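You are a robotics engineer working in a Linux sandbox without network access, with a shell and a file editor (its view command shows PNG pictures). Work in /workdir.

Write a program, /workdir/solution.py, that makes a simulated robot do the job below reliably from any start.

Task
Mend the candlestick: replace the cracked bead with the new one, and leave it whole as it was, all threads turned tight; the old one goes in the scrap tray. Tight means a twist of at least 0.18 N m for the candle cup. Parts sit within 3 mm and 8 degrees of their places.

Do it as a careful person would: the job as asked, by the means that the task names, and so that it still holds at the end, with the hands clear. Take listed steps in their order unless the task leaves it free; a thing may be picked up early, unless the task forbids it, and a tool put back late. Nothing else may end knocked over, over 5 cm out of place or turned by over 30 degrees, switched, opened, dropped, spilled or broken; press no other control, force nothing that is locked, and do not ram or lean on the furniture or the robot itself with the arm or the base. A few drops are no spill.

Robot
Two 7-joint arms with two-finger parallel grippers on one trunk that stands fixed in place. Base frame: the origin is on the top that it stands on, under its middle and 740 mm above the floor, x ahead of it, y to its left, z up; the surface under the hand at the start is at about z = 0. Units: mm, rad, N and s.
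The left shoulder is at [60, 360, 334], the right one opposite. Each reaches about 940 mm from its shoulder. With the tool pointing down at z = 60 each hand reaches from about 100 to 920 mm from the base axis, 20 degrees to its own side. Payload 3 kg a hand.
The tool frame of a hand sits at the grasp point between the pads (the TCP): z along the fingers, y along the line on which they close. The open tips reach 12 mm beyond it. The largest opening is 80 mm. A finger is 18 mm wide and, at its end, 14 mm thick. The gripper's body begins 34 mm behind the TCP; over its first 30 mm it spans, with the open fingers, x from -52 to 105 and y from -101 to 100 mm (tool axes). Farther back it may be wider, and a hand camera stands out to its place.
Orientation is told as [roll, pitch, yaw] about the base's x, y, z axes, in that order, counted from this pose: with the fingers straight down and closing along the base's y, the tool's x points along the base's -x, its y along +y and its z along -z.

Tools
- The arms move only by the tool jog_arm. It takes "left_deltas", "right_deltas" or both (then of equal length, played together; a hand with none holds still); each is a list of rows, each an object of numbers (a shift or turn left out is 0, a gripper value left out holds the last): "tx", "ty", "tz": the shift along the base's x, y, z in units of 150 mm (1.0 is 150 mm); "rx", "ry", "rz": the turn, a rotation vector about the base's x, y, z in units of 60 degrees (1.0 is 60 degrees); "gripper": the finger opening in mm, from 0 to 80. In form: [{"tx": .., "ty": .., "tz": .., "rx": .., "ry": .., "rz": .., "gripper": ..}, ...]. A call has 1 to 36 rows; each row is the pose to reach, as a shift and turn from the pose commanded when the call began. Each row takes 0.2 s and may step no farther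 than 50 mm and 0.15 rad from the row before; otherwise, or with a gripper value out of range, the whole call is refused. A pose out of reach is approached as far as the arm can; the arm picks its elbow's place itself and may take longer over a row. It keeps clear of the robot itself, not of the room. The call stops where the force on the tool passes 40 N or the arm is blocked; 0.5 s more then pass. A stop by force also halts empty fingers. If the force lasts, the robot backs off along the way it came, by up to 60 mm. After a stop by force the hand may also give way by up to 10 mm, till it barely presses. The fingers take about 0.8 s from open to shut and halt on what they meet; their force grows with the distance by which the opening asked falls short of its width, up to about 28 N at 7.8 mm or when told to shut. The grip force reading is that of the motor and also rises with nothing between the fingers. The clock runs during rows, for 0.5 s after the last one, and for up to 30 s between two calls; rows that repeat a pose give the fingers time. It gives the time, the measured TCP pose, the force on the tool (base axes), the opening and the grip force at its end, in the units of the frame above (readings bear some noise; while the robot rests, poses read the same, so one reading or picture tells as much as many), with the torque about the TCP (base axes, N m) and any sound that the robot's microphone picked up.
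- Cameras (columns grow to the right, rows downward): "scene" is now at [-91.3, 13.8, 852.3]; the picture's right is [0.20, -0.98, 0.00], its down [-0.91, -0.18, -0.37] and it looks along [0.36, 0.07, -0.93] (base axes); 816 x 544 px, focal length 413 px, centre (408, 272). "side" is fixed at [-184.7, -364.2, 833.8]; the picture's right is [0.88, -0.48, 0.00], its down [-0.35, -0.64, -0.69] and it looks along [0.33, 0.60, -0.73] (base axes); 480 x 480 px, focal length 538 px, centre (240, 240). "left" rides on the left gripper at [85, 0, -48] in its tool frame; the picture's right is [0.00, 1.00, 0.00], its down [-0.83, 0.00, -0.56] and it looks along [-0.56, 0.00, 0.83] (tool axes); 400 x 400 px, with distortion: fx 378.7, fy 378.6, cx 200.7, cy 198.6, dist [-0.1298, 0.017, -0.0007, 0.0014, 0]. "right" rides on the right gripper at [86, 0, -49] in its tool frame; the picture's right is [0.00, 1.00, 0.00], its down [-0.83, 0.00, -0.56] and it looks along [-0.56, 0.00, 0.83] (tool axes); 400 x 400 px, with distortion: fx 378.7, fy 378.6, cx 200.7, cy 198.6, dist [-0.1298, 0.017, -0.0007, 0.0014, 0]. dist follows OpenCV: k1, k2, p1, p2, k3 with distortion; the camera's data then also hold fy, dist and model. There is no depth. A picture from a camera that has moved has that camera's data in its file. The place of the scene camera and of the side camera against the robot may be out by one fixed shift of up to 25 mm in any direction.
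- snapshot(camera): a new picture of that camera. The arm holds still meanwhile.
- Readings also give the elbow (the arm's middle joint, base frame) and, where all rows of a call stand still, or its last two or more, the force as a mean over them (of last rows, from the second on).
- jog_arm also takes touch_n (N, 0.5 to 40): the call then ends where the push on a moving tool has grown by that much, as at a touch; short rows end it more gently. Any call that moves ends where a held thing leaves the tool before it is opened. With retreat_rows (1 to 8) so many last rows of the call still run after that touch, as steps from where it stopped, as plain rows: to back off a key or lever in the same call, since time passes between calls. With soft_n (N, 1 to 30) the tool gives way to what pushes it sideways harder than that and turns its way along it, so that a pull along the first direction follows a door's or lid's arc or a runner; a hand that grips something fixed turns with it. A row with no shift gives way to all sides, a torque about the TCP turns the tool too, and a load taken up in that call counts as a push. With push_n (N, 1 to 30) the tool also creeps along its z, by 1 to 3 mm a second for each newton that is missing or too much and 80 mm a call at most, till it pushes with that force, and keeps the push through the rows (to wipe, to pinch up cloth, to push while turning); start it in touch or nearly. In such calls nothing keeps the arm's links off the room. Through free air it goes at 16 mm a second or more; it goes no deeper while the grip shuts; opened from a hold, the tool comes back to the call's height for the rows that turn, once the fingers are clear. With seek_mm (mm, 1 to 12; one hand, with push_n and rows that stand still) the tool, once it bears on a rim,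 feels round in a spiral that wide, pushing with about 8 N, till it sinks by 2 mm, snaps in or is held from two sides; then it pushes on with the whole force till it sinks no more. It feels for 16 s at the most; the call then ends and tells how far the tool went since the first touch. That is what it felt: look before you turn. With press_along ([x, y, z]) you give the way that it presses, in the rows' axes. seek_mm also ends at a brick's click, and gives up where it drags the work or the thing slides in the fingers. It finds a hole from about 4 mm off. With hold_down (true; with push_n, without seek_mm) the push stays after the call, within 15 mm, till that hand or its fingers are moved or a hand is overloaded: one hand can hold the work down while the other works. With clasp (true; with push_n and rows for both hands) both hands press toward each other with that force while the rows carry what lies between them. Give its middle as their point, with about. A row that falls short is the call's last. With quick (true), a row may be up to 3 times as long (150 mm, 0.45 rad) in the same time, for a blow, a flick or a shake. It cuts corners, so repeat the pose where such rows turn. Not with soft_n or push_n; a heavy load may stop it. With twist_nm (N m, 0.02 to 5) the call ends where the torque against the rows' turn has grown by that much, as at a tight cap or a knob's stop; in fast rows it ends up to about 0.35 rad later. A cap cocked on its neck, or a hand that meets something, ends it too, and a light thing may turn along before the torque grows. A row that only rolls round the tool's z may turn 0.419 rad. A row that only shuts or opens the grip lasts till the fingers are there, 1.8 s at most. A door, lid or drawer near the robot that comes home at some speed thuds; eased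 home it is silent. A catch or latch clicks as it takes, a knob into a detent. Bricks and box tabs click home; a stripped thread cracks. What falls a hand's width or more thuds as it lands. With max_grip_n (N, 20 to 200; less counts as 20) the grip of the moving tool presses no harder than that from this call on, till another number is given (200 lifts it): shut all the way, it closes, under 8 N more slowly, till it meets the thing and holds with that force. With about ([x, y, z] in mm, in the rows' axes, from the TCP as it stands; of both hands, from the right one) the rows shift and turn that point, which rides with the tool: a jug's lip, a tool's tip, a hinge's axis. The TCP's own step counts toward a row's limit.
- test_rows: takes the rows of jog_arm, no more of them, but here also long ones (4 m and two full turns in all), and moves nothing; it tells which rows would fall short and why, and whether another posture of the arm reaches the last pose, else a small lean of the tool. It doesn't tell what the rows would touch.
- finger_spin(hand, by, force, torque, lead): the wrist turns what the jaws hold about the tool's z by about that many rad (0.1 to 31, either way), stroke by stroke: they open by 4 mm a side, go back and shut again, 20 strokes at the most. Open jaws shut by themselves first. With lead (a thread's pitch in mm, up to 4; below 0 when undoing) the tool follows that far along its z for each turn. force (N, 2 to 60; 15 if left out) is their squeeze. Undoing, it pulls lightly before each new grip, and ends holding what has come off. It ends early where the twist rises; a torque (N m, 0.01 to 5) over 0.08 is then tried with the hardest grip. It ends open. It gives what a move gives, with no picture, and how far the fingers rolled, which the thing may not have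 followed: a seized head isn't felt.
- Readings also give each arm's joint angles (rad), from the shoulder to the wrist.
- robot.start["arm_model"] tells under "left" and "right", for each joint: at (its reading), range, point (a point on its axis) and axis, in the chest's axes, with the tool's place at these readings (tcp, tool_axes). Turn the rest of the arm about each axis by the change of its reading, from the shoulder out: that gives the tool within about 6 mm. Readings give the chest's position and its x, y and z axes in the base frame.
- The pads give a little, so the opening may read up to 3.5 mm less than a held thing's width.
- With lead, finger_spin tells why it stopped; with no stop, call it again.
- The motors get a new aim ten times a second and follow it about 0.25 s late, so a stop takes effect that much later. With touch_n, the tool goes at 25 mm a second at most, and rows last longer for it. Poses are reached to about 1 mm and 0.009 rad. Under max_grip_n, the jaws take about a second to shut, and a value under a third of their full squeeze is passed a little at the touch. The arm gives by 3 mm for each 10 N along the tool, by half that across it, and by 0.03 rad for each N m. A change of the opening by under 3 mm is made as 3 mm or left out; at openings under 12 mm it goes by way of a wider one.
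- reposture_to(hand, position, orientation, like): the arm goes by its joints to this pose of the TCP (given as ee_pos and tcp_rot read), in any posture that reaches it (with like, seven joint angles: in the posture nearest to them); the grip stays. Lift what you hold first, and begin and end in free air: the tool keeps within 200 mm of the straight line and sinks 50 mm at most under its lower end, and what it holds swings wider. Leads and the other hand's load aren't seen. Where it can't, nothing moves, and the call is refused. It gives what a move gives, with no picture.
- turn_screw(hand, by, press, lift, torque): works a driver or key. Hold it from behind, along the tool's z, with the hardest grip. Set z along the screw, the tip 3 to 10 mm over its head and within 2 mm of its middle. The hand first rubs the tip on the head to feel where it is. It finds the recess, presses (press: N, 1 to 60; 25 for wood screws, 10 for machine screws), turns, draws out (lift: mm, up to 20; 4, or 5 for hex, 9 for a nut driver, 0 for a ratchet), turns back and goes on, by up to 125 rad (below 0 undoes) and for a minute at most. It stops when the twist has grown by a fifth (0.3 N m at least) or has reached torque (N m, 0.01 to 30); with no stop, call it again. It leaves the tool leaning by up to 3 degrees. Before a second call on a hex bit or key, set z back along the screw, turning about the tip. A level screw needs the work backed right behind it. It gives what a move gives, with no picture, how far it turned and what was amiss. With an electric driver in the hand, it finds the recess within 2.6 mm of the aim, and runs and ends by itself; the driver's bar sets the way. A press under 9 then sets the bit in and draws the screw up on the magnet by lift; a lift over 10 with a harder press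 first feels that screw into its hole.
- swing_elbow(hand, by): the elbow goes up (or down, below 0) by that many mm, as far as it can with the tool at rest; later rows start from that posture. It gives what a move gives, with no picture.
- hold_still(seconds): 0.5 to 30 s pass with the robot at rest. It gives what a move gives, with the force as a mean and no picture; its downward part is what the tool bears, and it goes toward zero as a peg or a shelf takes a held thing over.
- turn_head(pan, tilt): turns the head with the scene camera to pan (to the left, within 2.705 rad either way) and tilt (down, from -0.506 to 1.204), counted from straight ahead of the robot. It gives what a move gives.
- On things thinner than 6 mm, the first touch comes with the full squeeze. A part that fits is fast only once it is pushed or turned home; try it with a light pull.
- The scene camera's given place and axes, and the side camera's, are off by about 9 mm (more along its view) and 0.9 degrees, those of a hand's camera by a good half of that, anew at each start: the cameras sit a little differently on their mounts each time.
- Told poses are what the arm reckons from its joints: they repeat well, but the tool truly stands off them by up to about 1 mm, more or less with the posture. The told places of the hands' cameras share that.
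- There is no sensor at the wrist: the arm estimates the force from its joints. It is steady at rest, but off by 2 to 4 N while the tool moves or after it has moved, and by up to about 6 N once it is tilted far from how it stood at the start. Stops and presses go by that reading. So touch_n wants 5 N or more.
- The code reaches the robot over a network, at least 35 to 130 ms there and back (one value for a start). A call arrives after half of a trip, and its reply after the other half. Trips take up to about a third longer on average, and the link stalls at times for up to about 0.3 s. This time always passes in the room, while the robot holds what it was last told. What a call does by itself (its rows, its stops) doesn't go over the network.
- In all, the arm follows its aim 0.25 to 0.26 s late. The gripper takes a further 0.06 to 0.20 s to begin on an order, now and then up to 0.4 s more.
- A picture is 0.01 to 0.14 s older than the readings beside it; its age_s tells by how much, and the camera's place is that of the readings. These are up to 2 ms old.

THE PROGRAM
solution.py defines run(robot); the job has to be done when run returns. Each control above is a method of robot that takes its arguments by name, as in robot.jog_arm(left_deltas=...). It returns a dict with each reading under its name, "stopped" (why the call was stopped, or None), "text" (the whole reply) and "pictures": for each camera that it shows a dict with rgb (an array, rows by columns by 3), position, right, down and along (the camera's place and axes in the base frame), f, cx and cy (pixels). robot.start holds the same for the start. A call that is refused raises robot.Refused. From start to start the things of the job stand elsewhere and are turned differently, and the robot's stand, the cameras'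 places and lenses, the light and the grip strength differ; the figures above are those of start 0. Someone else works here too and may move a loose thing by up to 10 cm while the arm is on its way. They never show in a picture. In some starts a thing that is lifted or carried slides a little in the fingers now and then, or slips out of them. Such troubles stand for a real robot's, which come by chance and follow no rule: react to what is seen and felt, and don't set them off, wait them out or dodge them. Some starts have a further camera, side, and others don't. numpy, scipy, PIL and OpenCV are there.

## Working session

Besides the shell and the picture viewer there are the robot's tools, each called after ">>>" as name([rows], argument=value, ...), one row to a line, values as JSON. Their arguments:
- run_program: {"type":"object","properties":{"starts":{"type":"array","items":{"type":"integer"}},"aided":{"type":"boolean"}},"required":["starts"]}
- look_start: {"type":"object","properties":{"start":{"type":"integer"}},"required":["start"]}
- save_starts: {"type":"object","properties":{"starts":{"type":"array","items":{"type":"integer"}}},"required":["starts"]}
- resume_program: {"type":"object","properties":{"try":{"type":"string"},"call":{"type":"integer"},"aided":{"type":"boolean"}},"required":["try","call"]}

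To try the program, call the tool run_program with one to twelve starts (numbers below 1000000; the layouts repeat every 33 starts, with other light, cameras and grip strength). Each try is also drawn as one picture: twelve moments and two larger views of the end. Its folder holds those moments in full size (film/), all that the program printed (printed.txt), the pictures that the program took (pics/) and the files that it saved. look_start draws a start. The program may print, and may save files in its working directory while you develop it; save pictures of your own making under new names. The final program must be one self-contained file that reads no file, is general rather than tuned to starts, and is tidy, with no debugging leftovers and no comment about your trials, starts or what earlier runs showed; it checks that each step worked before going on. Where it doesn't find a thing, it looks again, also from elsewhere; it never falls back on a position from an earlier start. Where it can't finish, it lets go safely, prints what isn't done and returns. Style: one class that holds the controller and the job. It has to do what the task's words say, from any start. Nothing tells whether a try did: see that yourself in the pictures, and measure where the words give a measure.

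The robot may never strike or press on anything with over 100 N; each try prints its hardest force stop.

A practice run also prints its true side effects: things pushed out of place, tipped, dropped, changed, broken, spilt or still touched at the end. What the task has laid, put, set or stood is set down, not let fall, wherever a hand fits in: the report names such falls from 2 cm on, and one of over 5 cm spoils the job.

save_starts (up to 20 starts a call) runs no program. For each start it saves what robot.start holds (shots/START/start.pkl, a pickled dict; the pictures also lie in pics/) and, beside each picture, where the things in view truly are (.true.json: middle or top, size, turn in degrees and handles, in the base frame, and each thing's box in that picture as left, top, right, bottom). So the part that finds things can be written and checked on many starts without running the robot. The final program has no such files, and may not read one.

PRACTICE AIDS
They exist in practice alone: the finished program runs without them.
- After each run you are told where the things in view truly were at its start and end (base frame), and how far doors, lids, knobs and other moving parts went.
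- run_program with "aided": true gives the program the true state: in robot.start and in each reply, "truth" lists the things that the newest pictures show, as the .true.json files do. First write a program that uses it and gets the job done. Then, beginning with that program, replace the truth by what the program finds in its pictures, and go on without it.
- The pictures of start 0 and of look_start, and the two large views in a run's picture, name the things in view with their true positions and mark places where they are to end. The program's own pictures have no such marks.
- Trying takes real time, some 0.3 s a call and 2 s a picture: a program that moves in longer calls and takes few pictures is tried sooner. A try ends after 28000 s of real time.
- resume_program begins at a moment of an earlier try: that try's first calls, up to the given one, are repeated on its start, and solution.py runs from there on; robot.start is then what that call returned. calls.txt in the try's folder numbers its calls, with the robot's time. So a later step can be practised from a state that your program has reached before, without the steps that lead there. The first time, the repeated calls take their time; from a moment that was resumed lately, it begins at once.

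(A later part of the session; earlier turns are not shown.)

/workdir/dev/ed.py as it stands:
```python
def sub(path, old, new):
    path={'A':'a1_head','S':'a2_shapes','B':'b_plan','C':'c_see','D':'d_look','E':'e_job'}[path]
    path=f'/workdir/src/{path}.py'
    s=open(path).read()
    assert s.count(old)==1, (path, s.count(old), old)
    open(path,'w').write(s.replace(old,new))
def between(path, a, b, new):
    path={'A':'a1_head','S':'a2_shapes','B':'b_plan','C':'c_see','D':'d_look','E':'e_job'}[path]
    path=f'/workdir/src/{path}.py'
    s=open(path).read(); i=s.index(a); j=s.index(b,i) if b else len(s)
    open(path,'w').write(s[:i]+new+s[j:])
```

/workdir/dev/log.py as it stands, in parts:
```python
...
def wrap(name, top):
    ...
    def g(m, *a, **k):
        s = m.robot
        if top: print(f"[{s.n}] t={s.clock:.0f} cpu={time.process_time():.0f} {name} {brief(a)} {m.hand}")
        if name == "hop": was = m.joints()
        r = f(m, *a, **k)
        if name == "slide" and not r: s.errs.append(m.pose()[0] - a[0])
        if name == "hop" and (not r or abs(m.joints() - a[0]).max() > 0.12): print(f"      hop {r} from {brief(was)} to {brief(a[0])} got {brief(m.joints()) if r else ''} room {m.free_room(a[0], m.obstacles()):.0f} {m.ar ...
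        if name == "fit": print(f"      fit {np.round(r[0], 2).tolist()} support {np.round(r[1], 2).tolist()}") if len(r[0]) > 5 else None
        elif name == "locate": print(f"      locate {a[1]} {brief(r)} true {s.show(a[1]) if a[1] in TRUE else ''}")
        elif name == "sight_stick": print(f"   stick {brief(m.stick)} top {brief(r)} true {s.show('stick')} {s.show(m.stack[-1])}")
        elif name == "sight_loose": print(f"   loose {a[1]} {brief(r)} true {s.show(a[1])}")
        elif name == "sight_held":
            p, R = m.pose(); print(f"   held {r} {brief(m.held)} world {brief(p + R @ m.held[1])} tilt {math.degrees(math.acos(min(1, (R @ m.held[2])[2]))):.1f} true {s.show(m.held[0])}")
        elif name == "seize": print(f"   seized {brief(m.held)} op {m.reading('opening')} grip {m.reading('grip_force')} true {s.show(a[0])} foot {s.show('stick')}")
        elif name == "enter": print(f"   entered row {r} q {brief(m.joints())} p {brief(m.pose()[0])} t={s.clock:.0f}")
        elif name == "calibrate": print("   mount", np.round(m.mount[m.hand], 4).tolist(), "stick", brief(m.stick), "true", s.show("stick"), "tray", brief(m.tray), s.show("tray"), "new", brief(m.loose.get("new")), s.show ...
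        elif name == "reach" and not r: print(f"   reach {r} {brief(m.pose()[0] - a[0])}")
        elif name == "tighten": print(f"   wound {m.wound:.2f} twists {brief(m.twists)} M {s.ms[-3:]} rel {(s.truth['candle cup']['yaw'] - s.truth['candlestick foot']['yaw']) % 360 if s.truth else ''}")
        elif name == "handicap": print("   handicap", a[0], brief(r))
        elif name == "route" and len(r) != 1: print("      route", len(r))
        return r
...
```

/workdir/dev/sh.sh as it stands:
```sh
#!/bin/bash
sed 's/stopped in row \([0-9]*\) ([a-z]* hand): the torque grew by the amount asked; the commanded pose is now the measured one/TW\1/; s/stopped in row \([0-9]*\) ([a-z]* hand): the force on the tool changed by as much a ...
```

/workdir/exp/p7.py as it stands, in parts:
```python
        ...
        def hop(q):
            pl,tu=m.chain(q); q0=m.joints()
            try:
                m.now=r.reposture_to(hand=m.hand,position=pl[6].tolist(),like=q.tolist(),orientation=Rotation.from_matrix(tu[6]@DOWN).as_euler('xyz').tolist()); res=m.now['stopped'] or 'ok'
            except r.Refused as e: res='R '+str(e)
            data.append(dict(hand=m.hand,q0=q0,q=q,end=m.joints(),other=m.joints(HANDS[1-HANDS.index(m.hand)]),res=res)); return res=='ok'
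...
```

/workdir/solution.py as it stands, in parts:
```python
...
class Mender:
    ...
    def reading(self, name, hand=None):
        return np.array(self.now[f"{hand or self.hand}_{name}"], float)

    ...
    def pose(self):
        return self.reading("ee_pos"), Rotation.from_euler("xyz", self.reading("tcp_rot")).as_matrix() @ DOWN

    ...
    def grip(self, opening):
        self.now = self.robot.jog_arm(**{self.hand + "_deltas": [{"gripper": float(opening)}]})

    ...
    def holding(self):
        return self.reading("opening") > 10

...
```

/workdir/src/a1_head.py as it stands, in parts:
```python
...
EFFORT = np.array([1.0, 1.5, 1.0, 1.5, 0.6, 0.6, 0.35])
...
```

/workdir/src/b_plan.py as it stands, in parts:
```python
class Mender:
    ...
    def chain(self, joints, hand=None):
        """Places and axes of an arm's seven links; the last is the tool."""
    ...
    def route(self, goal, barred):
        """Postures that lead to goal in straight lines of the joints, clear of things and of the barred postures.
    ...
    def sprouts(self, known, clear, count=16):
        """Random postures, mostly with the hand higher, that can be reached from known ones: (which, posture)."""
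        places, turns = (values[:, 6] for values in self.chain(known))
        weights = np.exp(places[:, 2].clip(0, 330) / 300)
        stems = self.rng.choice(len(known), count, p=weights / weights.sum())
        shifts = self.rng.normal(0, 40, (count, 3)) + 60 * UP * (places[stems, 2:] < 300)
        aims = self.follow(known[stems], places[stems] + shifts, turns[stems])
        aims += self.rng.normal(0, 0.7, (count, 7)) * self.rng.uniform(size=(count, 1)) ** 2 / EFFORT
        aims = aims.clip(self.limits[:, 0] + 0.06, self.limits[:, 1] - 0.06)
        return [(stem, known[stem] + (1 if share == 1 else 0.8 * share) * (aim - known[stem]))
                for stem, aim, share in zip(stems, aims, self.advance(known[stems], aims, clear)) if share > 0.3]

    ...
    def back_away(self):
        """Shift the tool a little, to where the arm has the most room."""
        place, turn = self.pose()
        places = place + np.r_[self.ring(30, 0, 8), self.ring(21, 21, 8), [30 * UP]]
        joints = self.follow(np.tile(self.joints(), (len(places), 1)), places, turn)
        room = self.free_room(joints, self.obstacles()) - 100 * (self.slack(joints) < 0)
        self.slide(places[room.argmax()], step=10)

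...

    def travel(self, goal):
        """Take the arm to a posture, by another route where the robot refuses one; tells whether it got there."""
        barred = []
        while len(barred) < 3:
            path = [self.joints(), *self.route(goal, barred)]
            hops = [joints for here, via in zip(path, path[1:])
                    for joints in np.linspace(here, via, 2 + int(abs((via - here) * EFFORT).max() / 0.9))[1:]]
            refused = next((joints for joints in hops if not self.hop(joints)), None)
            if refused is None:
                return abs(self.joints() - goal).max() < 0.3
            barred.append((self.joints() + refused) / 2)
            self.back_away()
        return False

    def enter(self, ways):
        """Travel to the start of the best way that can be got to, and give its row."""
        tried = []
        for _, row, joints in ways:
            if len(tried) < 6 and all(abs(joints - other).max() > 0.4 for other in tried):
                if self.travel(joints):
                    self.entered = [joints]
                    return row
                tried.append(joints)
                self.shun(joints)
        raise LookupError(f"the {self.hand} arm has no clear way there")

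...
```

View /workdir/runs/028_start30/film.png

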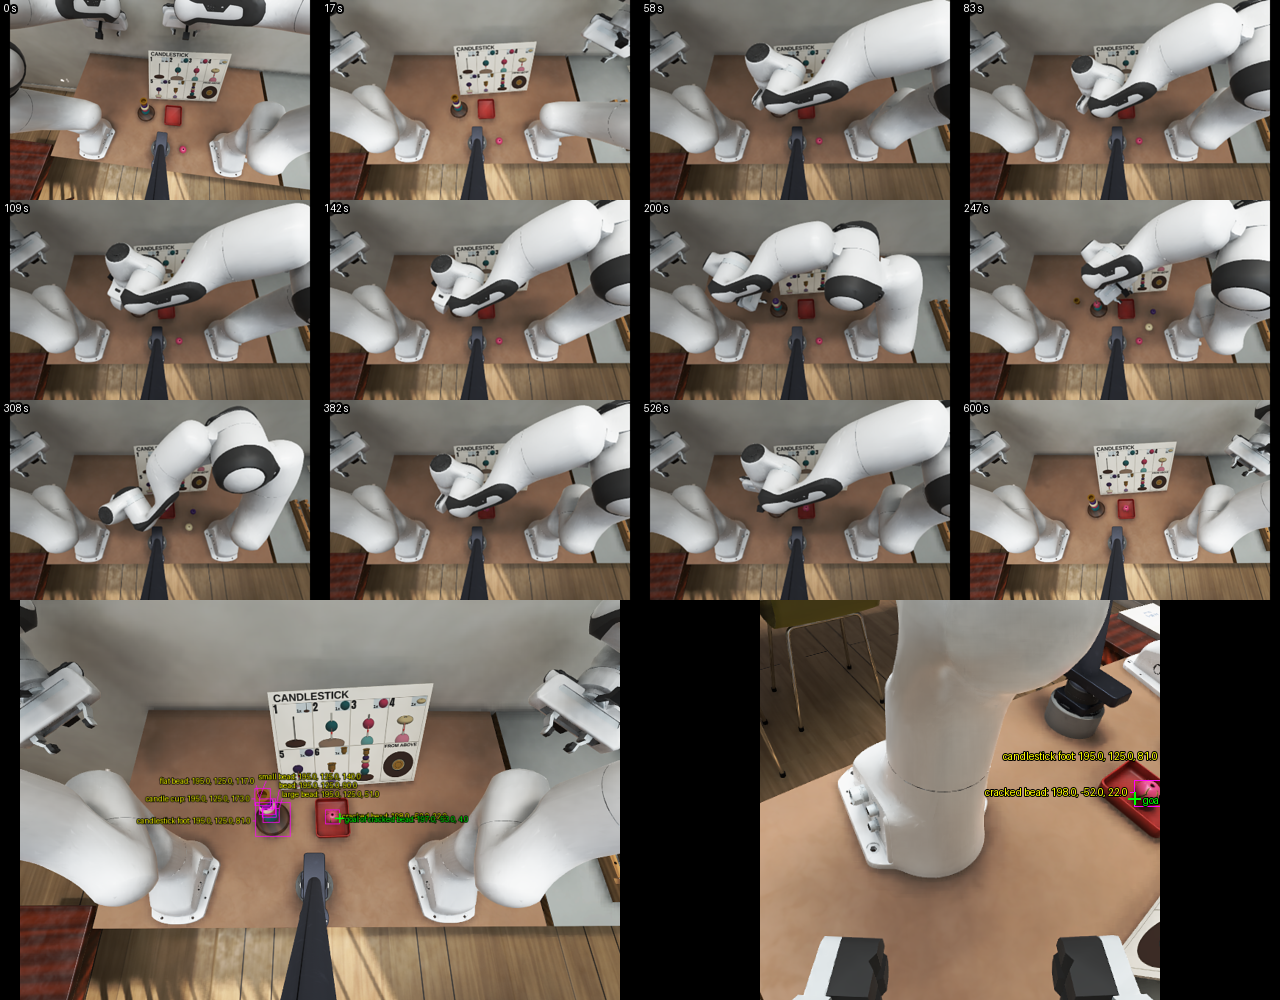

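```bash
cd /workdir/dev && cat > e14.py <<'E'
from ed import *
between('B','    def travel(','    def enter(','''    def travel(self, goal):
        """Take the arm to a posture, planning anew where it refuses a hop or strays; tells whether it got there."""
        barred = []
        for _ in range(5):
            path = [self.joints(), *self.route(goal, barred)]
            hops = [joints for here, via in zip(path, path[1:])
                    for joints in np.linspace(here, via, 2 + int(abs((via - here) * EFFORT).max() / 0.9))[1:]]
            for joints in hops:
                if not self.hop(joints):
                    barred.append((self.joints() + joints) / 2)
                    self.back_away()
                    break
                if joints is hops[-1]:
                    return abs(self.chain(self.joints())[0] - self.chain(goal)[0]).max() < 30
                if abs(self.joints() - joints).max() > 0.15:
                    break
            if not hops or len(barred) > 2:
                break
        return False

''')
sub('B','aims.clip(self.limits[:, 0] + 0.06, self.limits[:, 1] - 0.06)','aims.clip(self.limits[:, 0] + 0.2, self.limits[:, 1] - 0.2)')
E
python3 e14.py; sed -i 's/if name == "hop" and (not r or abs(m.joints() - a\[0\]).max() > 0.12)/if name == "hop" and (not r or abs(m.chain(m.joints())[0] - m.chain(a[0])[0]).max() > 12)/' log.py
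cd /workdir; dev/sh.sh 028_start30 170 | grep -B8 -A3 "^Trouble" | cut -c1-170 | head -60; cat exp/p7.py | head -40
```

```text
wound 19.75 twists (0.33) M [-0.1,-0.11,-0.2] rel 212.0
[333] t=526 cpu=32 tighten () right
hop True from [1.32,-0.0,-0.02,2.35,0.01,0.8,1.48] to [0.92,-0.02,0.38,2.35,0.01,0.81,1.03] got [1.31,-0.02,-0.01,2.35,0.0,0.81,1.03] room 35 94
hop True from [1.31,-0.02,-0.01,2.35,0.0,0.81,1.03] to [0.87,-0.02,0.43,2.35,0.01,0.81,-0.02] got [1.28,-0.02,0.01,2.35,0.01,0.81,-0.02] room 35 98
hop True from [1.28,-0.02,0.01,2.35,0.01,0.81,-0.02] to [1.96,-0.02,-0.66,2.35,-0.02,0.81,0.79] got [1.25,-0.02,0.04,2.35,0.0,0.81,0.78] room 35 91
hop True from [1.25,-0.02,0.04,2.35,0.0,0.81,0.78] to [0.82,-0.02,0.48,2.35,0.01,0.81,-1.07] got [1.22,-0.02,0.08,2.35,0.0,0.81,-1.06] room 35 79
hop True from [1.22,-0.02,0.08,2.35,0.0,0.81,-1.06] to [1.92,-0.02,-0.63,2.35,-0.02,0.81,-0.26] got [1.2,-0.02,0.1,2.35,0.0,0.81,-0.27] room 35 88
hop True from [1.2,-0.02,0.1,2.35,0.0,0.81,-0.27] to [1.89,-0.02,-0.59,2.35,-0.02,0.81,-1.31] got [1.18,-0.02,0.12,2.35,0.0,0.81,-1.33] room 35 85
Trouble: the right arm has no clear way there.
[339] t=538 cpu=32 stand_by () right
route 3
entered row 0 q [1.21,-0.18,-1.87,2.22,-0.01,2.15,0.04] p [275.1,-524.9,317.3] t=546
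--
[352] picture 48 left
entered row 23 q [1.95,-1.21,-1.0,2.93,-0.95,1.33,1.5] p [204.0,116.9,235.8] t=564
[355] picture 49 left
fit [-7.2,4.64,0.59,0.01,0.04,0.18,-0.22,0.15,-0.24,-0.21,-0.06,-0.03,0.1,3.09,-2.35,7.79,0.0,0.0,-0.0] support [0.83,0.95,1.0,0.95,0.95,0.98]
fit [0.0,-0.0,0.59,0.01,0.04,0.18,-0.22,0.15,-0.24,-0.21,-0.06,-0.03,0.1,-0.02,0.0,0.01,0.0,0.0,-0.0] support [0.83,0.95,1.0,0.95,0.96,0.98]
fit [-0.0,0.0,0.59,0.01,0.04,0.18,-0.22,0.15,-0.24,-0.21,-0.06,-0.03,0.1,-0.0,0.0,-0.0,0.0,0.0,-0.0] support [0.83,0.95,1.0,0.95,0.96,0.98]
mount [3.0731,-2.344,7.7961,0.0018,0.0044,-0.0004] stick [195.04,122.1,0.0] true [195,123,81] y-143 t0 tray (198.02,-50.45,0.02) [197,-53,12] y2 t0 new None [195,123,90] 
[355] t=564 cpu=37 tighten () left
Trouble: the left arm has no clear way there.
[355] t=564 cpu=37 stand_by () left
route 3
entered row 0 q [1.06,-0.17,-1.7,2.24,0.0,2.08,-0.02] p [284.3,518.1,310.5] t=573

def prepare(m):
    def go():
        import os
        r=m.robot; rng=np.random.default_rng(int(abs(r.truth['bead']['centre'][0]*1000+r.truth['bead']['centre'][1]))); data=[]
        m.survey(); T=r.truth
        m.stick=np.array([*T['candlestick foot']['centre'][:2],0.]); m.loose={'new':(np.array(T['bead']['centre']),UP)}
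        def hop(q):
            pl,tu=m.chain(q); q0=m.joints()
            try:
                m.now=r.reposture_to(hand=m.hand,position=pl[6].tolist(),like=q.tolist(),orientation=Rotation.from_matrix(tu[6]@DOWN).as_euler('xyz').tolist()); res=m.now['stopped'] or 'ok'
            except r.Refused as e: res='R '+str(e)
            data.append(dict(hand=m.hand,q0=q0,q=q,end=m.joints(),other=m.joints(HANDS[1-HANDS.index(m.hand)]),res=res)); return res=='ok'
        try:
          for hand in HANDS:
            try: m.take_over(hand)
            except Exception as e: print(e); break
            oh=HANDS[1-HANDS.index(hand)]; m.hand=oh; sd=np.sign(SHOULDER[oh][1])
            Q=m.postures(np.array([410.,490*sd,380]),m.aim(0.4*sd,0.)); Q=Q[(m.slack(Q)>0.2)&(m.free_room(Q,m.obstacles())>30)&(abs(Q[:,4])<1.5)]
            print('other',m.travel(Q[abs(Q[:,0]-rng.uniform(-1.7,1.7)).argmin()]),m.joints()); m.hand=hand
            home=m.joints(); trail=[home]
            ob=m.obstacles()
            for it in range(200):
                if it%20==0:
                    sd=np.sign(SHOULDER[hand][1])*(1 if it<100 else -1); a=rng.uniform(0.5,1.9); rad=rng.uniform(150,200)
                    target=np.array([60+rad*np.cos(a),sd*(360-rad*np.sin(a)),rng.choice([90,180,180,240])]); lean=0.7 if target[2]<100 else 0
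                q0=m.joints(); Q=q0+rng.normal(size=(400,7))*np.array([.2,.15,.25,.15,.3,.25,.5])*rng.uniform(.3,1,(400,1))
                Q=Q[m.slack(Q)>0.06]; pl,tu=m.chain(Q); Q=Q[tu[:,6,2,2]<-0.45]
                if not len(Q): continue
                room=m.free_room(Q,ob); pl,tu=m.chain(Q)
                want=rng.uniform(2,35)
                cost=np.linalg.norm(pl[:,6]-target,axis=1)/3+40*abs(np.arccos(-tu[:,6,2,2])-lean)+abs(room-want)+1000*(room<3)
                for i in np.argsort(cost)[:10]:
                    if m.free_room(np.linspace(q0,Q[i],8),ob).min()>2: hop(Q[i]); break
            for d in data[::-1]:
                if d['hand']==hand and d['res']=='ok' and m.free_room(np.linspace(m.joints(),home,30),ob).min()<30: hop(d['q0'])
        finally: pickle.dump(data,open('hops.pkl','wb'))
    m.run=go
```

```bash
cd /workdir && cat > exp/p9.py <<'E'

def prepare(m):
    rng = np.random.default_rng(int(abs(m.now["right_ee_pos"][0] * 10)))
    events = [(n, ph) for n, ph in (("cup", 0), ("small", 0), ("flat", 0), ("cracked", 0), ("new", 1), ("flat", 1), ("small", 1), ("cup", 1))]
    todo = {events[i] for i in rng.choice(len(events), 2, replace=False, p=np.array([2, 1, 1, 1, 1, 1, 1, 2]) / 10)}
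    print("Traceback plan", sorted(todo)); real = m.hop
    def hop(joints):
        ok = real(joints)
        if m.held and m.holding() and (m.held[0], int(m.scrapped)) in todo and rng.uniform() < 0.6:
            todo.discard((m.held[0], int(m.scrapped)))
            print("DROP", m.held[0], m.pose()[0]); m.grip(m.reading("opening") + 6); m.grip(0)
            raise RuntimeError("injected drop")
        return ok
    m.hop = hop
E
cat src/*.py dev/log.py exp/p9.py > solution.py && python3 -c "import solution"
```

```text
(no output)
```

>>> run_program(starts=[33,34,35,36,37,38,39,43,44,64], aided=true)

```text
start 33: the program ran to its end; ended at 419 s after 266 calls; force stops 0; side effects: cs cup on the floor; picture: runs/029_start33/film.png
truly, at the start (base frame, mm): candlestick foot middle [265.0, 124.0, 81.0], turned -122.0 degrees; large bead middle [265.0, 124.0, 51.0], turned -122.0 degrees; bead middle [84.0, 128.0, 18.0], turned 9.0 degrees; flat bead middle [265.0, 124.0, 117.0], turned -122.0 degrees; small bead middle [265.0, 124.0, 140.0], turned -122.0 degrees; candle cup middle [265.0, 124.0, 173.0], turned -122.0 degrees; cracked bead middle [265.0, 124.0, 90.0], turned -122.0 degrees; scrap tray top [172.0, -121.0, 4.0], turned 148.0 degrees; candlestick leaflet middle [471.0, 207.0, 133.0], turned -96.0 degrees
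truly, at the end (base frame, mm): candlestick foot middle [266.0, 125.0, 81.0], turned -121.0 degrees; large bead middle [266.0, 125.0, 51.0], turned -121.0 degrees; bead middle [84.0, 128.0, 18.0], turned 9.0 degrees; flat bead middle [266.0, 125.0, 118.0], turned -121.0 degrees; small bead middle [266.0, 125.0, 140.0], turned -120.0 degrees; candle cup middle [-121.0, 296.0, -724.0], turned -26.0 degrees; cracked bead middle [266.0, 125.0, 90.0], turned -121.0 degrees; scrap tray top [172.0, -121.0, 4.0], turned 148.0 degrees; candlestick leaflet middle [471.0, 207.0, 133.0], turned -96.0 degrees
1 Traceback plan [('cup', 0), ('new', 1)]
1 Trouble: injected drop.
5 Trouble: can't find the candle cup.
1 Not done: the new bead isn't on the rod; the candle cup isn't on the rod; the cracked bead

start 34: the program ran to its end; ended at 491 s after 299 calls; force stops 0; side effects: cs cream on the floor; picture: runs/029_start34/film.png
truly, at the start (base frame, mm): candlestick foot middle [189.0, 42.0, 81.0], turned -105.0 degrees; large bead middle [189.0, 42.0, 51.0], turned -105.0 degrees; bead middle [247.0, -98.0, 18.0], turned 39.0 degrees; flat bead middle [189.0, 42.0, 117.0], turned -105.0 degrees; small bead middle [189.0, 42.0, 140.0], turned -105.0 degrees; candle cup middle [189.0, 42.0, 173.0], turned -105.0 degrees; cracked bead middle [189.0, 42.0, 90.0], turned -105.0 degrees; scrap tray top [43.0, -156.0, 4.0], turned -82.0 degrees; candlestick leaflet middle [428.0, 24.0, 133.0], turned -79.0 degrees
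truly, at the end (base frame, mm): candlestick foot middle [190.0, 43.0, 81.0], turned -104.0 degrees; large bead middle [190.0, 43.0, 51.0], turned -103.0 degrees; bead middle [247.0, -98.0, 18.0], turned 39.0 degrees; flat bead middle [-484.0, -484.0, -730.0], turned 101.0 degrees; small bead middle [183.0, -209.0, 13.0], turned -132.0 degrees; candle cup middle [150.0, 179.0, 20.0], turned 20.0 degrees; cracked bead middle [190.0, 43.0, 90.0], turned -103.0 degrees; scrap tray top [43.0, -156.0, 4.0], turned -82.0 degrees
1 Traceback plan [('cup', 1), ('flat', 0)]
1 Trouble: injected drop.
5 Trouble: can't find the flat bead.
1 Not done: the new bead isn't on the rod; the flat bead isn't on the rod; the small bead is

start 35: the program ran to its end; ended at 1125 s after 572 calls; force stops 0; side effects: none; picture: runs/029_start35/film.png
truly, at the start (base frame, mm): candlestick foot middle [53.0, -144.0, 81.0], turned -59.0 degrees; large bead middle [53.0, -144.0, 51.0], turned -59.0 degrees; bead middle [268.0, -89.0, 18.0], turned -3.0 degrees; flat bead middle [53.0, -144.0, 117.0], turned -59.0 degrees; small bead middle [53.0, -144.0, 140.0], turned -59.0 degrees; candle cup middle [53.0, -144.0, 173.0], turned -59.0 degrees; cracked bead middle [53.0, -144.0, 90.0], turned -59.0 degrees; scrap tray top [230.0, -318.0, 4.0], turned -62.0 degrees; candlestick leaflet middle [427.0, -97.0, 133.0], turned -92.0 degrees; scrap tray middle [230.0, -318.0, 12.0], turned -62.0 degrees
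truly, at the end (base frame, mm): candlestick foot middle [51.0, -144.0, 81.0], turned -58.0 degrees; large bead middle [51.0, -144.0, 51.0], turned -58.0 degrees; bead middle [52.0, -145.0, 90.0], turned -155.0 degrees; flat bead middle [52.0, -145.0, 118.0], turned -83.0 degrees; small bead middle [51.0, -145.0, 140.0], turned -68.0 degrees; candle cup middle [28.0, 165.0, 16.0], turned -103.0 degrees; cracked bead middle [233.0, -314.0, 22.0], turned -28.0 degrees; scrap tray top [230.0, -318.0, 4.0], turned -62.0 degrees; scrap tray middle [230.0, -318.0, 12.0], turned -62.0 degrees
1 Traceback plan [('cup', 0), ('flat', 1)]
1 Trouble: injected drop.
4 Trouble: the candle cup isn't where it was.
27 Trouble: no spot of the table is free.
1 Not done: the candle cup isn't on the rod; the cup isn't tight.

start 36: the program ran to its end; ended at 603 s after 371 calls; force stops 0; side effects: none; picture: runs/029_start36/film.png
truly, at the start (base frame, mm): candlestick foot middle [264.0, -37.0, 81.0], turned -124.0 degrees; large bead middle [264.0, -37.0, 51.0], turned -124.0 degrees; bead middle [222.0, -159.0, 18.0], turned 121.0 degrees; flat bead middle [264.0, -37.0, 117.0], turned -124.0 degrees; small bead middle [264.0, -37.0, 140.0], turned -124.0 degrees; candle cup middle [264.0, -37.0, 173.0], turned -124.0 degrees; cracked bead middle [264.0, -37.0, 90.0], turned -124.0 degrees; scrap tray top [61.0, -137.0, 4.0], turned -71.0 degrees; candlestick leaflet middle [482.0, 93.0, 133.0], turned -81.0 degrees
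truly, at the end (base frame, mm): candlestick foot middle [264.0, -52.0, 81.0], turned -163.0 degrees; large bead middle [264.0, -51.0, 51.0], turned -163.0 degrees; bead middle [264.0, -51.0, 90.0], turned 26.0 degrees; flat bead middle [264.0, -51.0, 117.0], turned 45.0 degrees; small bead middle [264.0, -51.0, 140.0], turned -119.0 degrees; candle cup middle [264.0, -52.0, 173.0], turned -28.0 degrees; cracked bead middle [60.0, -138.0, 22.0], turned 12.0 degrees; scrap tray top [61.0, -137.0, 4.0], turned -71.0 degrees
1 Traceback plan [('flat', 1), ('new', 1)]
1 Trouble: injected drop.
1 The candlestick is mended.

start 37: the program ran to its end; ended at 666 s after 413 calls; force stops 0; side effects: none; picture: runs/029_start37/film.png
truly, at the start (base frame, mm): candlestick foot middle [184.0, 111.0, 81.0], turned -17.0 degrees; large bead middle [184.0, 111.0, 51.0], turned -17.0 degrees; bead middle [155.0, -8.0, 18.0], turned 24.0 degrees; flat bead middle [184.0, 111.0, 117.0], turned -17.0 degrees; small bead middle [184.0, 111.0, 140.0], turned -17.0 degrees; candle cup middle [184.0, 111.0, 173.0], turned -17.0 degrees; cracked bead middle [184.0, 111.0, 90.0], turned -17.0 degrees; scrap tray top [154.0, -183.0, 4.0], turned 67.0 degrees; candlestick leaflet middle [403.0, 108.0, 133.0], turned -102.0 degrees
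truly, at the end (base frame, mm): candlestick foot middle [183.0, 113.0, 81.0], turned -18.0 degrees; large bead middle [183.0, 113.0, 51.0], turned -18.0 degrees; bead middle [183.0, 112.0, 90.0], turned 18.0 degrees; flat bead middle [183.0, 112.0, 117.0], turned 1.0 degrees; small bead middle [183.0, 112.0, 140.0], turned -21.0 degrees; candle cup middle [183.0, 113.0, 173.0], turned 26.0 degrees; cracked bead middle [152.0, -187.0, 22.0], turned -78.0 degrees; scrap tray top [154.0, -183.0, 4.0], turned 67.0 degrees
1 Traceback plan [('flat', 0), ('new', 1)]
2 Trouble: injected drop.
1 The candlestick is mended.

start 38: the program ran to its end; ended at 419 s after 279 calls; force stops 0; side effects: none; picture: runs/029_start38/film.png
truly, at the start (base frame, mm): candlestick foot middle [277.0, -24.0, 81.0], turned -83.0 degrees; large bead middle [277.0, -24.0, 51.0], turned -83.0 degrees; bead middle [185.0, 107.0, 18.0], turned -81.0 degrees; flat bead middle [277.0, -24.0, 117.0], turned -83.0 degrees; small bead middle [277.0, -24.0, 140.0], turned -83.0 degrees; candle cup middle [277.0, -24.0, 173.0], turned -83.0 degrees; cracked bead middle [277.0, -24.0, 90.0], turned -83.0 degrees; scrap tray top [102.0, -164.0, 4.0], turned 177.0 degrees; candlestick leaflet middle [497.0, 57.0, 133.0], turned -88.0 degrees
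truly, at the end (base frame, mm): candlestick foot middle [276.0, -27.0, 81.0], turned -80.0 degrees; large bead middle [276.0, -27.0, 51.0], turned -80.0 degrees; bead middle [185.0, 107.0, 18.0], turned -81.0 degrees; flat bead middle [276.0, -27.0, 118.0], turned -79.0 degrees; small bead middle [179.0, -582.0, 11.0], turned 48.0 degrees; candle cup middle [240.0, -150.0, 20.0], turned 57.0 degrees; cracked bead middle [276.0, -27.0, 90.0], turned -80.0 degrees; scrap tray top [102.0, -164.0, 4.0], turned 177.0 degrees
1 Traceback plan [('small', 0), ('small', 1)]
1 Trouble: injected drop.
5 Trouble: can't find the small bead.
1 Not done: the new bead isn't on the rod; the small bead isn't on the rod; the candle cup i

start 39: the program ran to its end; ended at 683 s after 443 calls; force stops 0; side effects: none; picture: runs/029_start39/film.png
truly, at the start (base frame, mm): candlestick foot middle [177.0, 141.0, 81.0], turned -165.0 degrees; large bead middle [177.0, 141.0, 51.0], turned -165.0 degrees; bead middle [18.0, 92.0, 18.0], turned 170.0 degrees; flat bead middle [177.0, 141.0, 117.0], turned -165.0 degrees; small bead middle [177.0, 141.0, 140.0], turned -165.0 degrees; candle cup middle [177.0, 141.0, 173.0], turned -165.0 degrees; cracked bead middle [177.0, 141.0, 90.0], turned -165.0 degrees; scrap tray top [139.0, -86.0, 4.0], turned -5.0 degrees; candlestick leaflet middle [404.0, 216.0, 133.0], turned -99.0 degrees
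truly, at the end (base frame, mm): candlestick foot middle [179.0, 144.0, 81.0], turned -162.0 degrees; large bead middle [179.0, 144.0, 51.0], turned -162.0 degrees; bead middle [179.0, 143.0, 90.0], turned -175.0 degrees; flat bead middle [179.0, 144.0, 118.0], turned -169.0 degrees; small bead middle [179.0, 144.0, 140.0], turned 96.0 degrees; candle cup middle [213.0, 272.0, 20.0], turned 35.0 degrees; cracked bead middle [143.0, -81.0, 23.0], turned -146.0 degrees; scrap tray top [139.0, -86.0, 4.0], turned -5.0 degrees; candlestick leaflet middle [404.0, 216.0, 133.0], turned -99.0 degrees
1 Traceback plan [('cracked', 0), ('cup', 0)]
2 Trouble: injected drop.
4 Trouble: the candle cup isn't where it was.
4 Trouble: can't find the candle cup.
1 Not done: the candle cup isn't on the rod; the cup isn't tight.

start 43: the program ran to its end; ended at 1285 s after 705 calls; force stops 1, the hardest at 40 N; side effects: none; picture: runs/029_start43/film.png
truly, at the start (base frame, mm): candlestick foot middle [156.0, 127.0, 81.0], turned -58.0 degrees; large bead middle [156.0, 127.0, 51.0], turned -58.0 degrees; bead middle [108.0, -20.0, 18.0], turned 134.0 degrees; flat bead middle [156.0, 127.0, 117.0], turned -58.0 degrees; small bead middle [156.0, 127.0, 140.0], turned -58.0 degrees; candle cup middle [156.0, 127.0, 173.0], turned -58.0 degrees; cracked bead middle [156.0, 127.0, 90.0], turned -58.0 degrees; scrap tray top [144.0, -161.0, 4.0], turned -58.0 degrees; candlestick leaflet middle [374.0, 209.0, 133.0], turned -94.0 degrees
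truly, at the end (base frame, mm): candlestick foot middle [156.0, 127.0, 81.0], turned -58.0 degrees; large bead middle [156.0, 127.0, 51.0], turned -58.0 degrees; bead middle [156.0, 127.0, 90.0], turned 21.0 degrees; flat bead middle [156.0, 127.0, 118.0], turned 161.0 degrees; small bead middle [125.0, 0.0, 16.0], turned -136.0 degrees; candle cup middle [88.0, -36.0, 16.0], turned -167.0 degrees; cracked bead middle [140.0, -162.0, 22.0], turned -104.0 degrees; scrap tray top [144.0, -161.0, 4.0], turned -58.0 degrees; candlestick leaflet middle [374.0, 209.0, 133.0], turned -94.0 degrees
1 Traceback plan [('cup', 0), ('small', 1)]
2 Trouble: injected drop.
1 Trouble: the arm was stopped on its way: stopped (right hand): the force on the tool passe
2 Trouble: the arm was stopped on its way: stopped (right hand): the held thing left the too
1 Trouble: the flat bead isn't where it was.
11 Trouble: the right arm has no clear way there.
11 Trouble: the left arm has no clear way there.
1 Trouble: the small bead isn't where it was.
1 Trouble: can't find the small bead.
1 Not done: the small bead isn't on the rod; the candle cup isn't on the rod; the cup isn't

start 44: the program ran to its end; ended at 490 s after 333 calls; force stops 0; side effects: cs pink on the floor; cs cracked was dropped, not set down; picture: runs/029_start44/film.png
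truly, at the start (base frame, mm): candlestick foot middle [237.0, -67.0, 81.0], turned -139.0 degrees; large bead middle [237.0, -67.0, 51.0], turned -139.0 degrees; bead middle [45.0, -158.0, 18.0], turned -17.0 degrees; flat bead middle [237.0, -67.0, 117.0], turned -139.0 degrees; small bead middle [237.0, -67.0, 140.0], turned -139.0 degrees; candle cup middle [237.0, -67.0, 173.0], turned -139.0 degrees; cracked bead middle [237.0, -67.0, 90.0], turned -139.0 degrees; scrap tray top [211.0, -224.0, 4.0], turned -9.0 degrees; candlestick leaflet middle [505.0, -84.0, 133.0], turned -89.0 degrees
truly, at the end (base frame, mm): candlestick foot middle [237.0, -68.0, 81.0], turned -138.0 degrees; large bead middle [237.0, -68.0, 51.0], turned -138.0 degrees; bead middle [-1439.0, 437.0, -721.0], turned -19.0 degrees; flat bead middle [206.0, 179.0, 10.0], turned 133.0 degrees; small bead middle [182.0, 55.0, 13.0], turned -137.0 degrees; candle cup middle [299.0, 60.0, 20.0], turned 107.0 degrees; cracked bead middle [247.0, -232.0, 23.0], turned -93.0 degrees; scrap tray top [211.0, -225.0, 4.0], turned -9.0 degrees; scrap tray middle [211.0, -225.0, 12.0], turned -9.0 degrees
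1 Traceback plan [('cracked', 0), ('new', 1)]
2 Trouble: injected drop.
5 Trouble: can't find the new bead.
1 Not done: the new bead isn't on the rod; the flat bead isn't on the rod; the small bead is

start 64: the program ran to its end; ended at 1058 s after 575 calls; force stops 0; side effects: none; picture: runs/029_start64/film.png
truly, at the start (base frame, mm): candlestick foot middle [79.0, 165.0, 81.0], turned -83.0 degrees; large bead middle [79.0, 165.0, 51.0], turned -83.0 degrees; bead middle [210.0, 39.0, 18.0], turned 114.0 degrees; flat bead middle [79.0, 165.0, 117.0], turned -83.0 degrees; small bead middle [79.0, 165.0, 140.0], turned -83.0 degrees; candle cup middle [79.0, 165.0, 173.0], turned -83.0 degrees; cracked bead middle [79.0, 165.0, 90.0], turned -83.0 degrees; scrap tray top [176.0, -115.0, 4.0], turned 58.0 degrees; candlestick leaflet middle [437.0, 3.0, 133.0], turned -85.0 degrees
truly, at the end (base frame, mm): candlestick foot middle [79.0, 166.0, 81.0], turned -81.0 degrees; large bead middle [79.0, 166.0, 51.0], turned -81.0 degrees; bead middle [79.0, 167.0, 90.0], turned -6.0 degrees; flat bead middle [128.0, 257.0, 10.0], turned -35.0 degrees; small bead middle [210.0, 301.0, 13.0], turned -125.0 degrees; candle cup middle [210.0, 211.0, 20.0], turned 58.0 degrees; cracked bead middle [176.0, -114.0, 22.0], turned -85.0 degrees; scrap tray top [176.0, -115.0, 4.0], turned 58.0 degrees
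1 Traceback plan [('cup', 1), ('flat', 0)]
1 Trouble: injected drop.
15 Trouble: the right arm has no clear way there.
14 Trouble: the left arm has too few views of the candlestick.
1 Not done: the flat bead isn't on the rod; the small bead isn't on the rod; the candle cup
```

```bash
cd /workdir; dev/sh.sh 029_start35 200 | grep -v "^fit\|^route\|push_n\|^wound\|touch_n" | awk '/^DROP/{f=1} f' | grep -v "^stick\|^held" | cut -c1-190 | grep -n "cup\|Trouble\|DROP" | head -70
```

```text
1:DROP cup [ 174.  -124.2  213.8]
2:Trouble: injected drop.
3:[110] t=202 cpu=13 search (cup) left
7:locate cup ([-211.88,-349.85,20.0],0.00,0.32) true [175,-125,16] y108 t84
11:locate cup ([182.18,-124.68,20.0],0.00,0.86) true [175,-125,16] y108 t84
82:[232] t=385 cpu=29 pick (cup) left
85:locate cup ([179.65,-122.82,20.0],0.00,0.93) true [175,-125,16] y108 t84
86:loose cup ([174.63,-124.67,16.4],[0.98,0.2,0.08]) true [175,-125,16] y108 t84
87:[234] t=388 cpu=35 pick (cup) left
90:locate cup ([176.45,-124.25,20.0],0.00,0.85) true [175,-125,16] y108 t84
91:loose cup ([174.52,-124.67,16.25],[0.97,0.22,0.08]) true [175,-125,16] y108 t84
92:seized (cup,[0.17,-0.0,6.37],[-0.81,0.01,-0.59]) op 29.6 grip 31.1 true [175,-124,16] y108 t84 foot [51,-144,81] y-58 t0
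97:locate cup ([135.73,-31.36,20.0],0.00,0.76) true [124,-26,16] y-103 t84
98:loose cup ([121.96,-25.39,15.83],[-0.96,0.27,0.12]) true [124,-26,16] y-103 t84
99:[251] t=425 cpu=46 pick (cup) left
102:locate cup ([111.41,-20.18,20.0],0.00,0.83) true [124,-26,16] y-103 t84
103:loose cup ([116.99,-23.98,17.74],[-0.86,0.22,0.47]) true [124,-26,16] y-103 t84
104:[254] t=432 cpu=52 pick (cup) left
107:locate cup ([130.76,-27.78,20.0],0.00,0.77) true [124,-26,16] y-103 t84
108:loose cup ([122.88,-25.85,15.78],[-0.96,0.27,0.11]) true [124,-26,16] y-103 t84
109:[257] t=440 cpu=57 pick (cup) left
112:locate cup ([111.24,-19.63,20.0],0.00,0.82) true [124,-26,16] y-103 t84
113:loose cup ([126.19,-27.26,22.05],[-0.92,0.31,-0.23]) true [124,-26,16] y-103 t84
114:[260] t=447 cpu=62 pick (cup) left
117:locate cup ([111.76,-21.23,20.0],0.00,0.83) true [124,-26,16] y-103 t84
118:loose cup ([118.21,-25.22,21.69],[-0.6,0.04,0.8]) true [124,-26,16] y-103 t84
119:[262] t=453 cpu=67 pick (cup) left
122:locate cup ([130.89,-26.21,20.0],0.00,0.81) true [124,-26,16] y-103 t84
123:loose cup ([122.87,-25.97,15.78],[-0.96,0.27,0.11]) true [124,-26,16] y-103 t84
124:[264] t=460 cpu=72 pick (cup) left
127:locate cup ([110.83,-20.29,20.0],0.00,0.80) true [124,-26,16] y-103 t84
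128:Trouble: the candle cup isn't where it was.
129:[267] t=467 cpu=77 search (cup) left
133:locate cup ([131.94,-34.12,20.0],0.00,0.73) true [124,-26,16] y-103 t84
134:[271] t=475 cpu=78 pick (cup) left
137:locate cup ([132.9,-32.2,20.0],0.00,0.68) true [124,-26,16] y-103 t84
138:loose cup ([119.32,-25.05,17.29],[-0.9,0.09,0.44]) true [124,-26,16] y-103 t84
139:[274] t=479 cpu=84 pick (cup) left
142:locate cup ([138.01,-27.54,20.0],0.00,0.79) true [124,-26,16] y-103 t84
143:loose cup ([122.85,-25.83,15.8],[-0.96,0.27,0.11]) true [124,-26,16] y-103 t84
144:[277] t=487 cpu=89 pick (cup) left
147:locate cup ([134.87,-29.06,20.0],0.00,0.73) true [124,-26,16] y-103 t84
148:loose cup ([123.02,-25.72,15.8],[-0.96,0.27,0.11]) true [124,-26,16] y-103 t84
149:seized (cup,[0.03,-0.0,6.02],[-1.0,0.0,0.09]) op 29.4 grip 30.9 true [124,-26,16] y-103 t84 foot [51,-144,81] y-58 t0
154:locate cup ([156.57,-69.29,20.0],0.00,0.80) true [177,-58,16] y-57 t84
155:Trouble: the candle cup isn't where it was.
156:[294] t=520 cpu=101 search (cup) left
160:locate cup ([184.44,-53.81,20.0],0.00,0.61) true [177,-58,16] y-57 t84
161:[297] t=527 cpu=102 pick (cup) left
164:locate cup ([185.36,-56.39,20.0],0.00,0.86) true [177,-58,16] y-57 t84
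165:loose cup ([176.16,-57.56,15.8],[-0.87,-0.48,0.1]) true [177,-58,16] y-57 t84
166:[300] t=533 cpu=108 pick (cup) left
169:locate cup ([183.68,-52.84,20.0],0.00,0.58) true [177,-58,16] y-57 t84
170:loose cup ([176.02,-57.88,19.55],[-0.71,-0.38,0.6]) true [177,-58,16] y-57 t84
171:[303] t=543 cpu=114 pick (cup) left
174:locate cup ([183.1,-51.97,20.0],0.00,0.61) true [177,-58,16] y-57 t84
175:loose cup ([176.07,-57.87,19.31],[-0.72,-0.38,0.58]) true [177,-58,16] y-57 t84
176:seized (cup,[0.15,-0.0,6.43],[-0.57,-0.01,-0.82]) op 29.5 grip 31.0 true [177,-58,16] y-57 t84 foot [51,-144,81] y-58 t0
181:locate cup ([137.09,-214.73,20.0],0.00,0.80) true [164,-197,16] y-53 t84
182:Trouble: the candle cup isn't where it was.
183:[319] t=576 cpu=127 search (cup) left
187:locate cup ([-59.33,-132.72,20.0],0.00,0.18) true [164,-197,16] y-53 t84
191:locate cup ([169.63,-197.79,20.0],0.00,0.93) true [164,-197,16] y-53 t84
192:[332] t=602 cpu=129 pick (cup) left
195:locate cup ([166.28,-193.88,20.0],0.00,0.79) true [164,-197,16] y-53 t84
196:loose cup ([163.0,-196.68,15.95],[-0.82,-0.56,0.1]) true [164,-197,16] y-53 t84
197:[338] t=613 cpu=135 pick (cup) left
200:locate cup ([167.39,-194.12,20.0],0.00,0.81) true [164,-197,16] y-53 t84
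201:loose cup ([160.79,-199.11,21.22],[-0.51,-0.43,0.74]) true [164,-197,16] y-53 t84
202:[340] t=619 cpu=141 pick (cup) left
```

```bash
cd /workdir; dev/sh.sh 029_start39 200 | grep -v "^fit\|^route\|push_n\|^wound\|touch_n" | awk '/^DROP/{f=1} f' | grep -v "^stick\|^held" | cut -c1-190 | grep -n -B1 "cup\|Trouble\|DROP" | grep -v "^--" | head -50
```

```text
1:DROP cup [220.  218.3 201.8]
2:Trouble: injected drop.
3:[106] t=182 cpu=12 search (cup) right
6-[109] picture 16 right
7:locate cup ([-135.07,4.92,20.0],0.00,0.33) true [213,272,20] y35 t180
10-[116] picture 17 scene
11:locate cup ([208.46,270.03,20.0],0.00,0.96) true [213,272,20] y35 t180
38-[171] t=280 cpu=20 scrap () right
39:DROP cracked [195.5  62.4 202.5]
40:Trouble: injected drop.
111-[282] picture 43 right
112:[282] t=442 cpu=49 pick (cup) right
114-[286] picture 44 right
115:locate cup ([211.51,272.48,20.0],0.00,0.93) true [213,272,20] y35 t180
116:Trouble: the candle cup isn't where it was.
117:[286] t=447 cpu=54 search (cup) right
120-[290] picture 46 right
121:locate cup ([225.13,250.69,20.0],0.00,0.28) true [213,272,20] y35 t180
124-[296] picture 47 scene
125:locate cup ([193.59,255.97,20.0],0.00,0.30) true [213,272,20] y35 t180
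128-[301] picture 48 right
129:locate cup ([-110.46,62.69,20.0],0.00,0.16) true [213,272,20] y35 t180
131-[303] picture 49 right
132:locate cup ([217.15,-419.96,20.0],0.00,0.40) true [213,272,20] y35 t180
134-[306] picture 50 right
135:locate cup ([225.12,250.69,20.0],0.00,0.23) true [213,272,20] y35 t180
137-[308] picture 51 right
138:locate cup ([197.56,251.68,20.0],0.00,0.28) true [213,272,20] y35 t180
140-[310] picture 52 right
141:locate cup ([151.44,-423.84,20.0],0.00,0.42) true [213,272,20] y35 t180
143-[312] picture 53 right
144:locate cup ([212.0,-85.31,20.0],0.00,0.04) true [213,272,20] y35 t180
146-[315] picture 54 right
147:locate cup ([225.13,294.0,20.0],0.00,0.27) true [213,272,20] y35 t180
149-[320] picture 55 right
150:locate cup ([112.83,-429.13,20.0],0.00,0.08) true [213,272,20] y35 t180
151:Trouble: can't find the candle cup.
152:[320] t=500 cpu=58 search (cup) right
155-[325] picture 57 right
156:locate cup ([215.7,284.53,20.0],0.00,0.79) true [213,272,20] y35 t180
157:[325] t=505 cpu=59 pick (cup) right
159-[328] picture 58 right
160:locate cup ([207.79,277.4,20.0],0.00,0.90) true [213,272,20] y35 t180
161:Trouble: the candle cup isn't where it was.
162:[328] t=509 cpu=64 search (cup) right
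165-[332] picture 60 right
166:locate cup ([-122.66,-20.8,20.0],0.00,0.31) true [213,272,20] y35 t180
169-[338] picture 61 scene
170:locate cup ([191.0,258.56,20.0],0.00,0.31) true [213,272,20] y35 t180
172-[342] picture 62 right
```

```bash
cd /workdir; dev/sh.sh 029_start43 330 | grep -v "^fit\|push_n\|^wound" | awk '/^DROP/{f=1} f' | grep -B9 -A3 "^Trouble: the arm was\|^Trouble: the flat" | cut -c1-300 | head -70
```

```text
stick [156.37,125.79,0.0] top [156.36,126.12,117.5] true [156,127,81] y-58 t0 [156,127,118] y-57 t0
[135] {'touch_n': 10} p[156.1,126.4,121.6] yaw 1.05 F[-2.7,-0.2,2.1] M[0.08,-0.11,0.08] op 60.2  None 
seized (flat,[-2.53,-0.0,3.23],[0.65,0.0,-0.76]) op 42.0 grip 29.1 true [156,127,118] y-57 t0 foot [156,127,81] y-58 t0
[137] t=234 cpu=15 park () right
route 4
[140] reposture_to REFUSED it found no way there; nothing moved
hop False from [0.81,0.73,0.89,1.93,-0.55,2.05,0.52] to [0.78,0.9,1.04,1.89,-0.76,1.87,0.3] got  room 1 1
route 3
[143] reposture_to {'hand': 'right'} p[125.5,63.0,152.8] yaw 1.79 F[-0.5,0.2,2.0] M[0.09,0.03,0.01] op 42.0 [0.859,0.812,0.92,1.881,-0.833,2.046,0.173] stopped (right hand): the force on the tool passed its limit at 40 N (the readings are from after the stop); t 
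Trouble: the arm was stopped on its way: stopped (right hand): the force on the tool passed its limit at 40 N (the readings are from after the stop); the commanded pose is now the measured one.
[143] t=241 cpu=16 park () right
entered row 76 q [0.83,1.0,1.01,1.85,-0.91,1.64,0.2] p [40.5,123.5,62.4] t=242
[145] picture 21 right
--
entered row 186 q [0.81,1.02,1.04,1.86,-0.95,1.66,0.2] p [40.3,121.3,63.7] t=379
[234] picture 34 right
locate flat ([59.7,88.72,9.5],0.00,0.95) true [60,89,10] y1 t0
loose flat ([61.29,88.71,9.5],[-0.0,0.0,1.0]) true [60,89,10] y1 t0
[237] {'touch_n': 10} p[61.4,88.6,17.1] yaw 2.14 F[-1.5,0.9,4.9] M[0.24,0.19,0.07] op 60.5  None 
seized (flat,[-5.08,0.0,5.92],[0.64,0.0,-0.76]) op 42.0 grip 29.3 true [61,90,10] y1 t0 foot [156,127,81] y-58 t0
[239] t=387 cpu=29 thread () right
route 3
[241] reposture_to {'hand': 'right'} p[178.5,80.1,201.3] yaw 1.24 F[-2.5,-0.1,2.6] M[-0.16,-0.1,0.12] op 0.0 [0.627,0.44,0.864,1.997,-0.499,1.609,0.38] stopped (right hand): the held thing left the tool; the commanded pose is now the measured one 
Trouble: the arm was stopped on its way: stopped (right hand): the held thing left the tool; the commanded pose is now the measured one.
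[243] t=394 cpu=30 search (flat) right
entered row 9 q [1.07,-0.09,0.24,2.43,0.03,0.8,-1.07] p [182.8,100.2,243.6] t=397
[246] picture 35 right
[247] picture 36 right
locate flat ([22.58,27.38,9.5],0.00,0.50) true [191,-61,10] y4 t0
[247] t=397 cpu=30 pick (flat) right
entered row 4 q [1.28,0.36,0.21,2.14,0.22,1.3,0.32] p [51.3,77.0,135.5] t=401
[250] picture 37 right
locate flat ([18.24,28.25,9.5],0.00,0.19) true [191,-61,10] y4 t0
Trouble: the flat bead isn't where it was.
[250] t=401 cpu=30 search (flat) right
entered row 9 q [1.1,-0.09,0.21,2.42,0.03,0.81,-1.07] p [183.1,101.0,243.7] t=405
[253] picture 38 right
--
hop True from [1.3,-0.16,-1.96,2.21,-0.0,2.18,0.03] to [1.07,-0.17,-1.49,2.34,-0.31,2.18,0.42] got [1.03,-0.11,-1.45,2.35,-0.3,2.16,0.36] room 21 21
entered row 185 q [0.58,0.04,0.54,2.88,2.47,0.36,0.23] p [192.6,-92.2,68.5] t=426
[266] picture 41 right
locate flat ([189.53,-59.39,9.5],0.00,0.95) true [191,-61,10] y4 t0
loose flat ([191.26,-60.6,9.5],[0.0,0.0,1.0]) true [191,-61,10] y4 t0
[269] {'touch_n': 10} p[191.5,-60.3,17.4] yaw -1.57 F[-0.3,-0.7,2.5] M[-0.01,-0.03,0.2] op 60.5  None 
seized (flat,[-4.31,-0.0,6.62],[0.52,-0.0,-0.85]) op 42.6 grip 29.2 true [192,-60,10] y4 t1 foot [156,127,81] y-58 t0
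[271] t=435 cpu=33 thread () right
[272] reposture_to {'hand': 'right'} p[164.6,1.2,111.9] yaw -1.43 F[-0.4,-0.8,1.9] M[0.0,-0.17,0.27] op 0.0 [0.67,0.003,0.681,2.763,1.908,0.288,0.901] stopped (right hand): the held thing left the tool; the commanded pose is now the measured one 
Trouble: the arm was stopped on its way: stopped (right hand): the held thing left the tool; the commanded pose is now the measured one.
[274] t=440 cpu=33 search (flat) right
entered row 8 q [0.8,-0.13,0.52,2.45,0.09,0.81,-0.84] p [175.5,94.3,243.8] t=444
[277] picture 42 right
```

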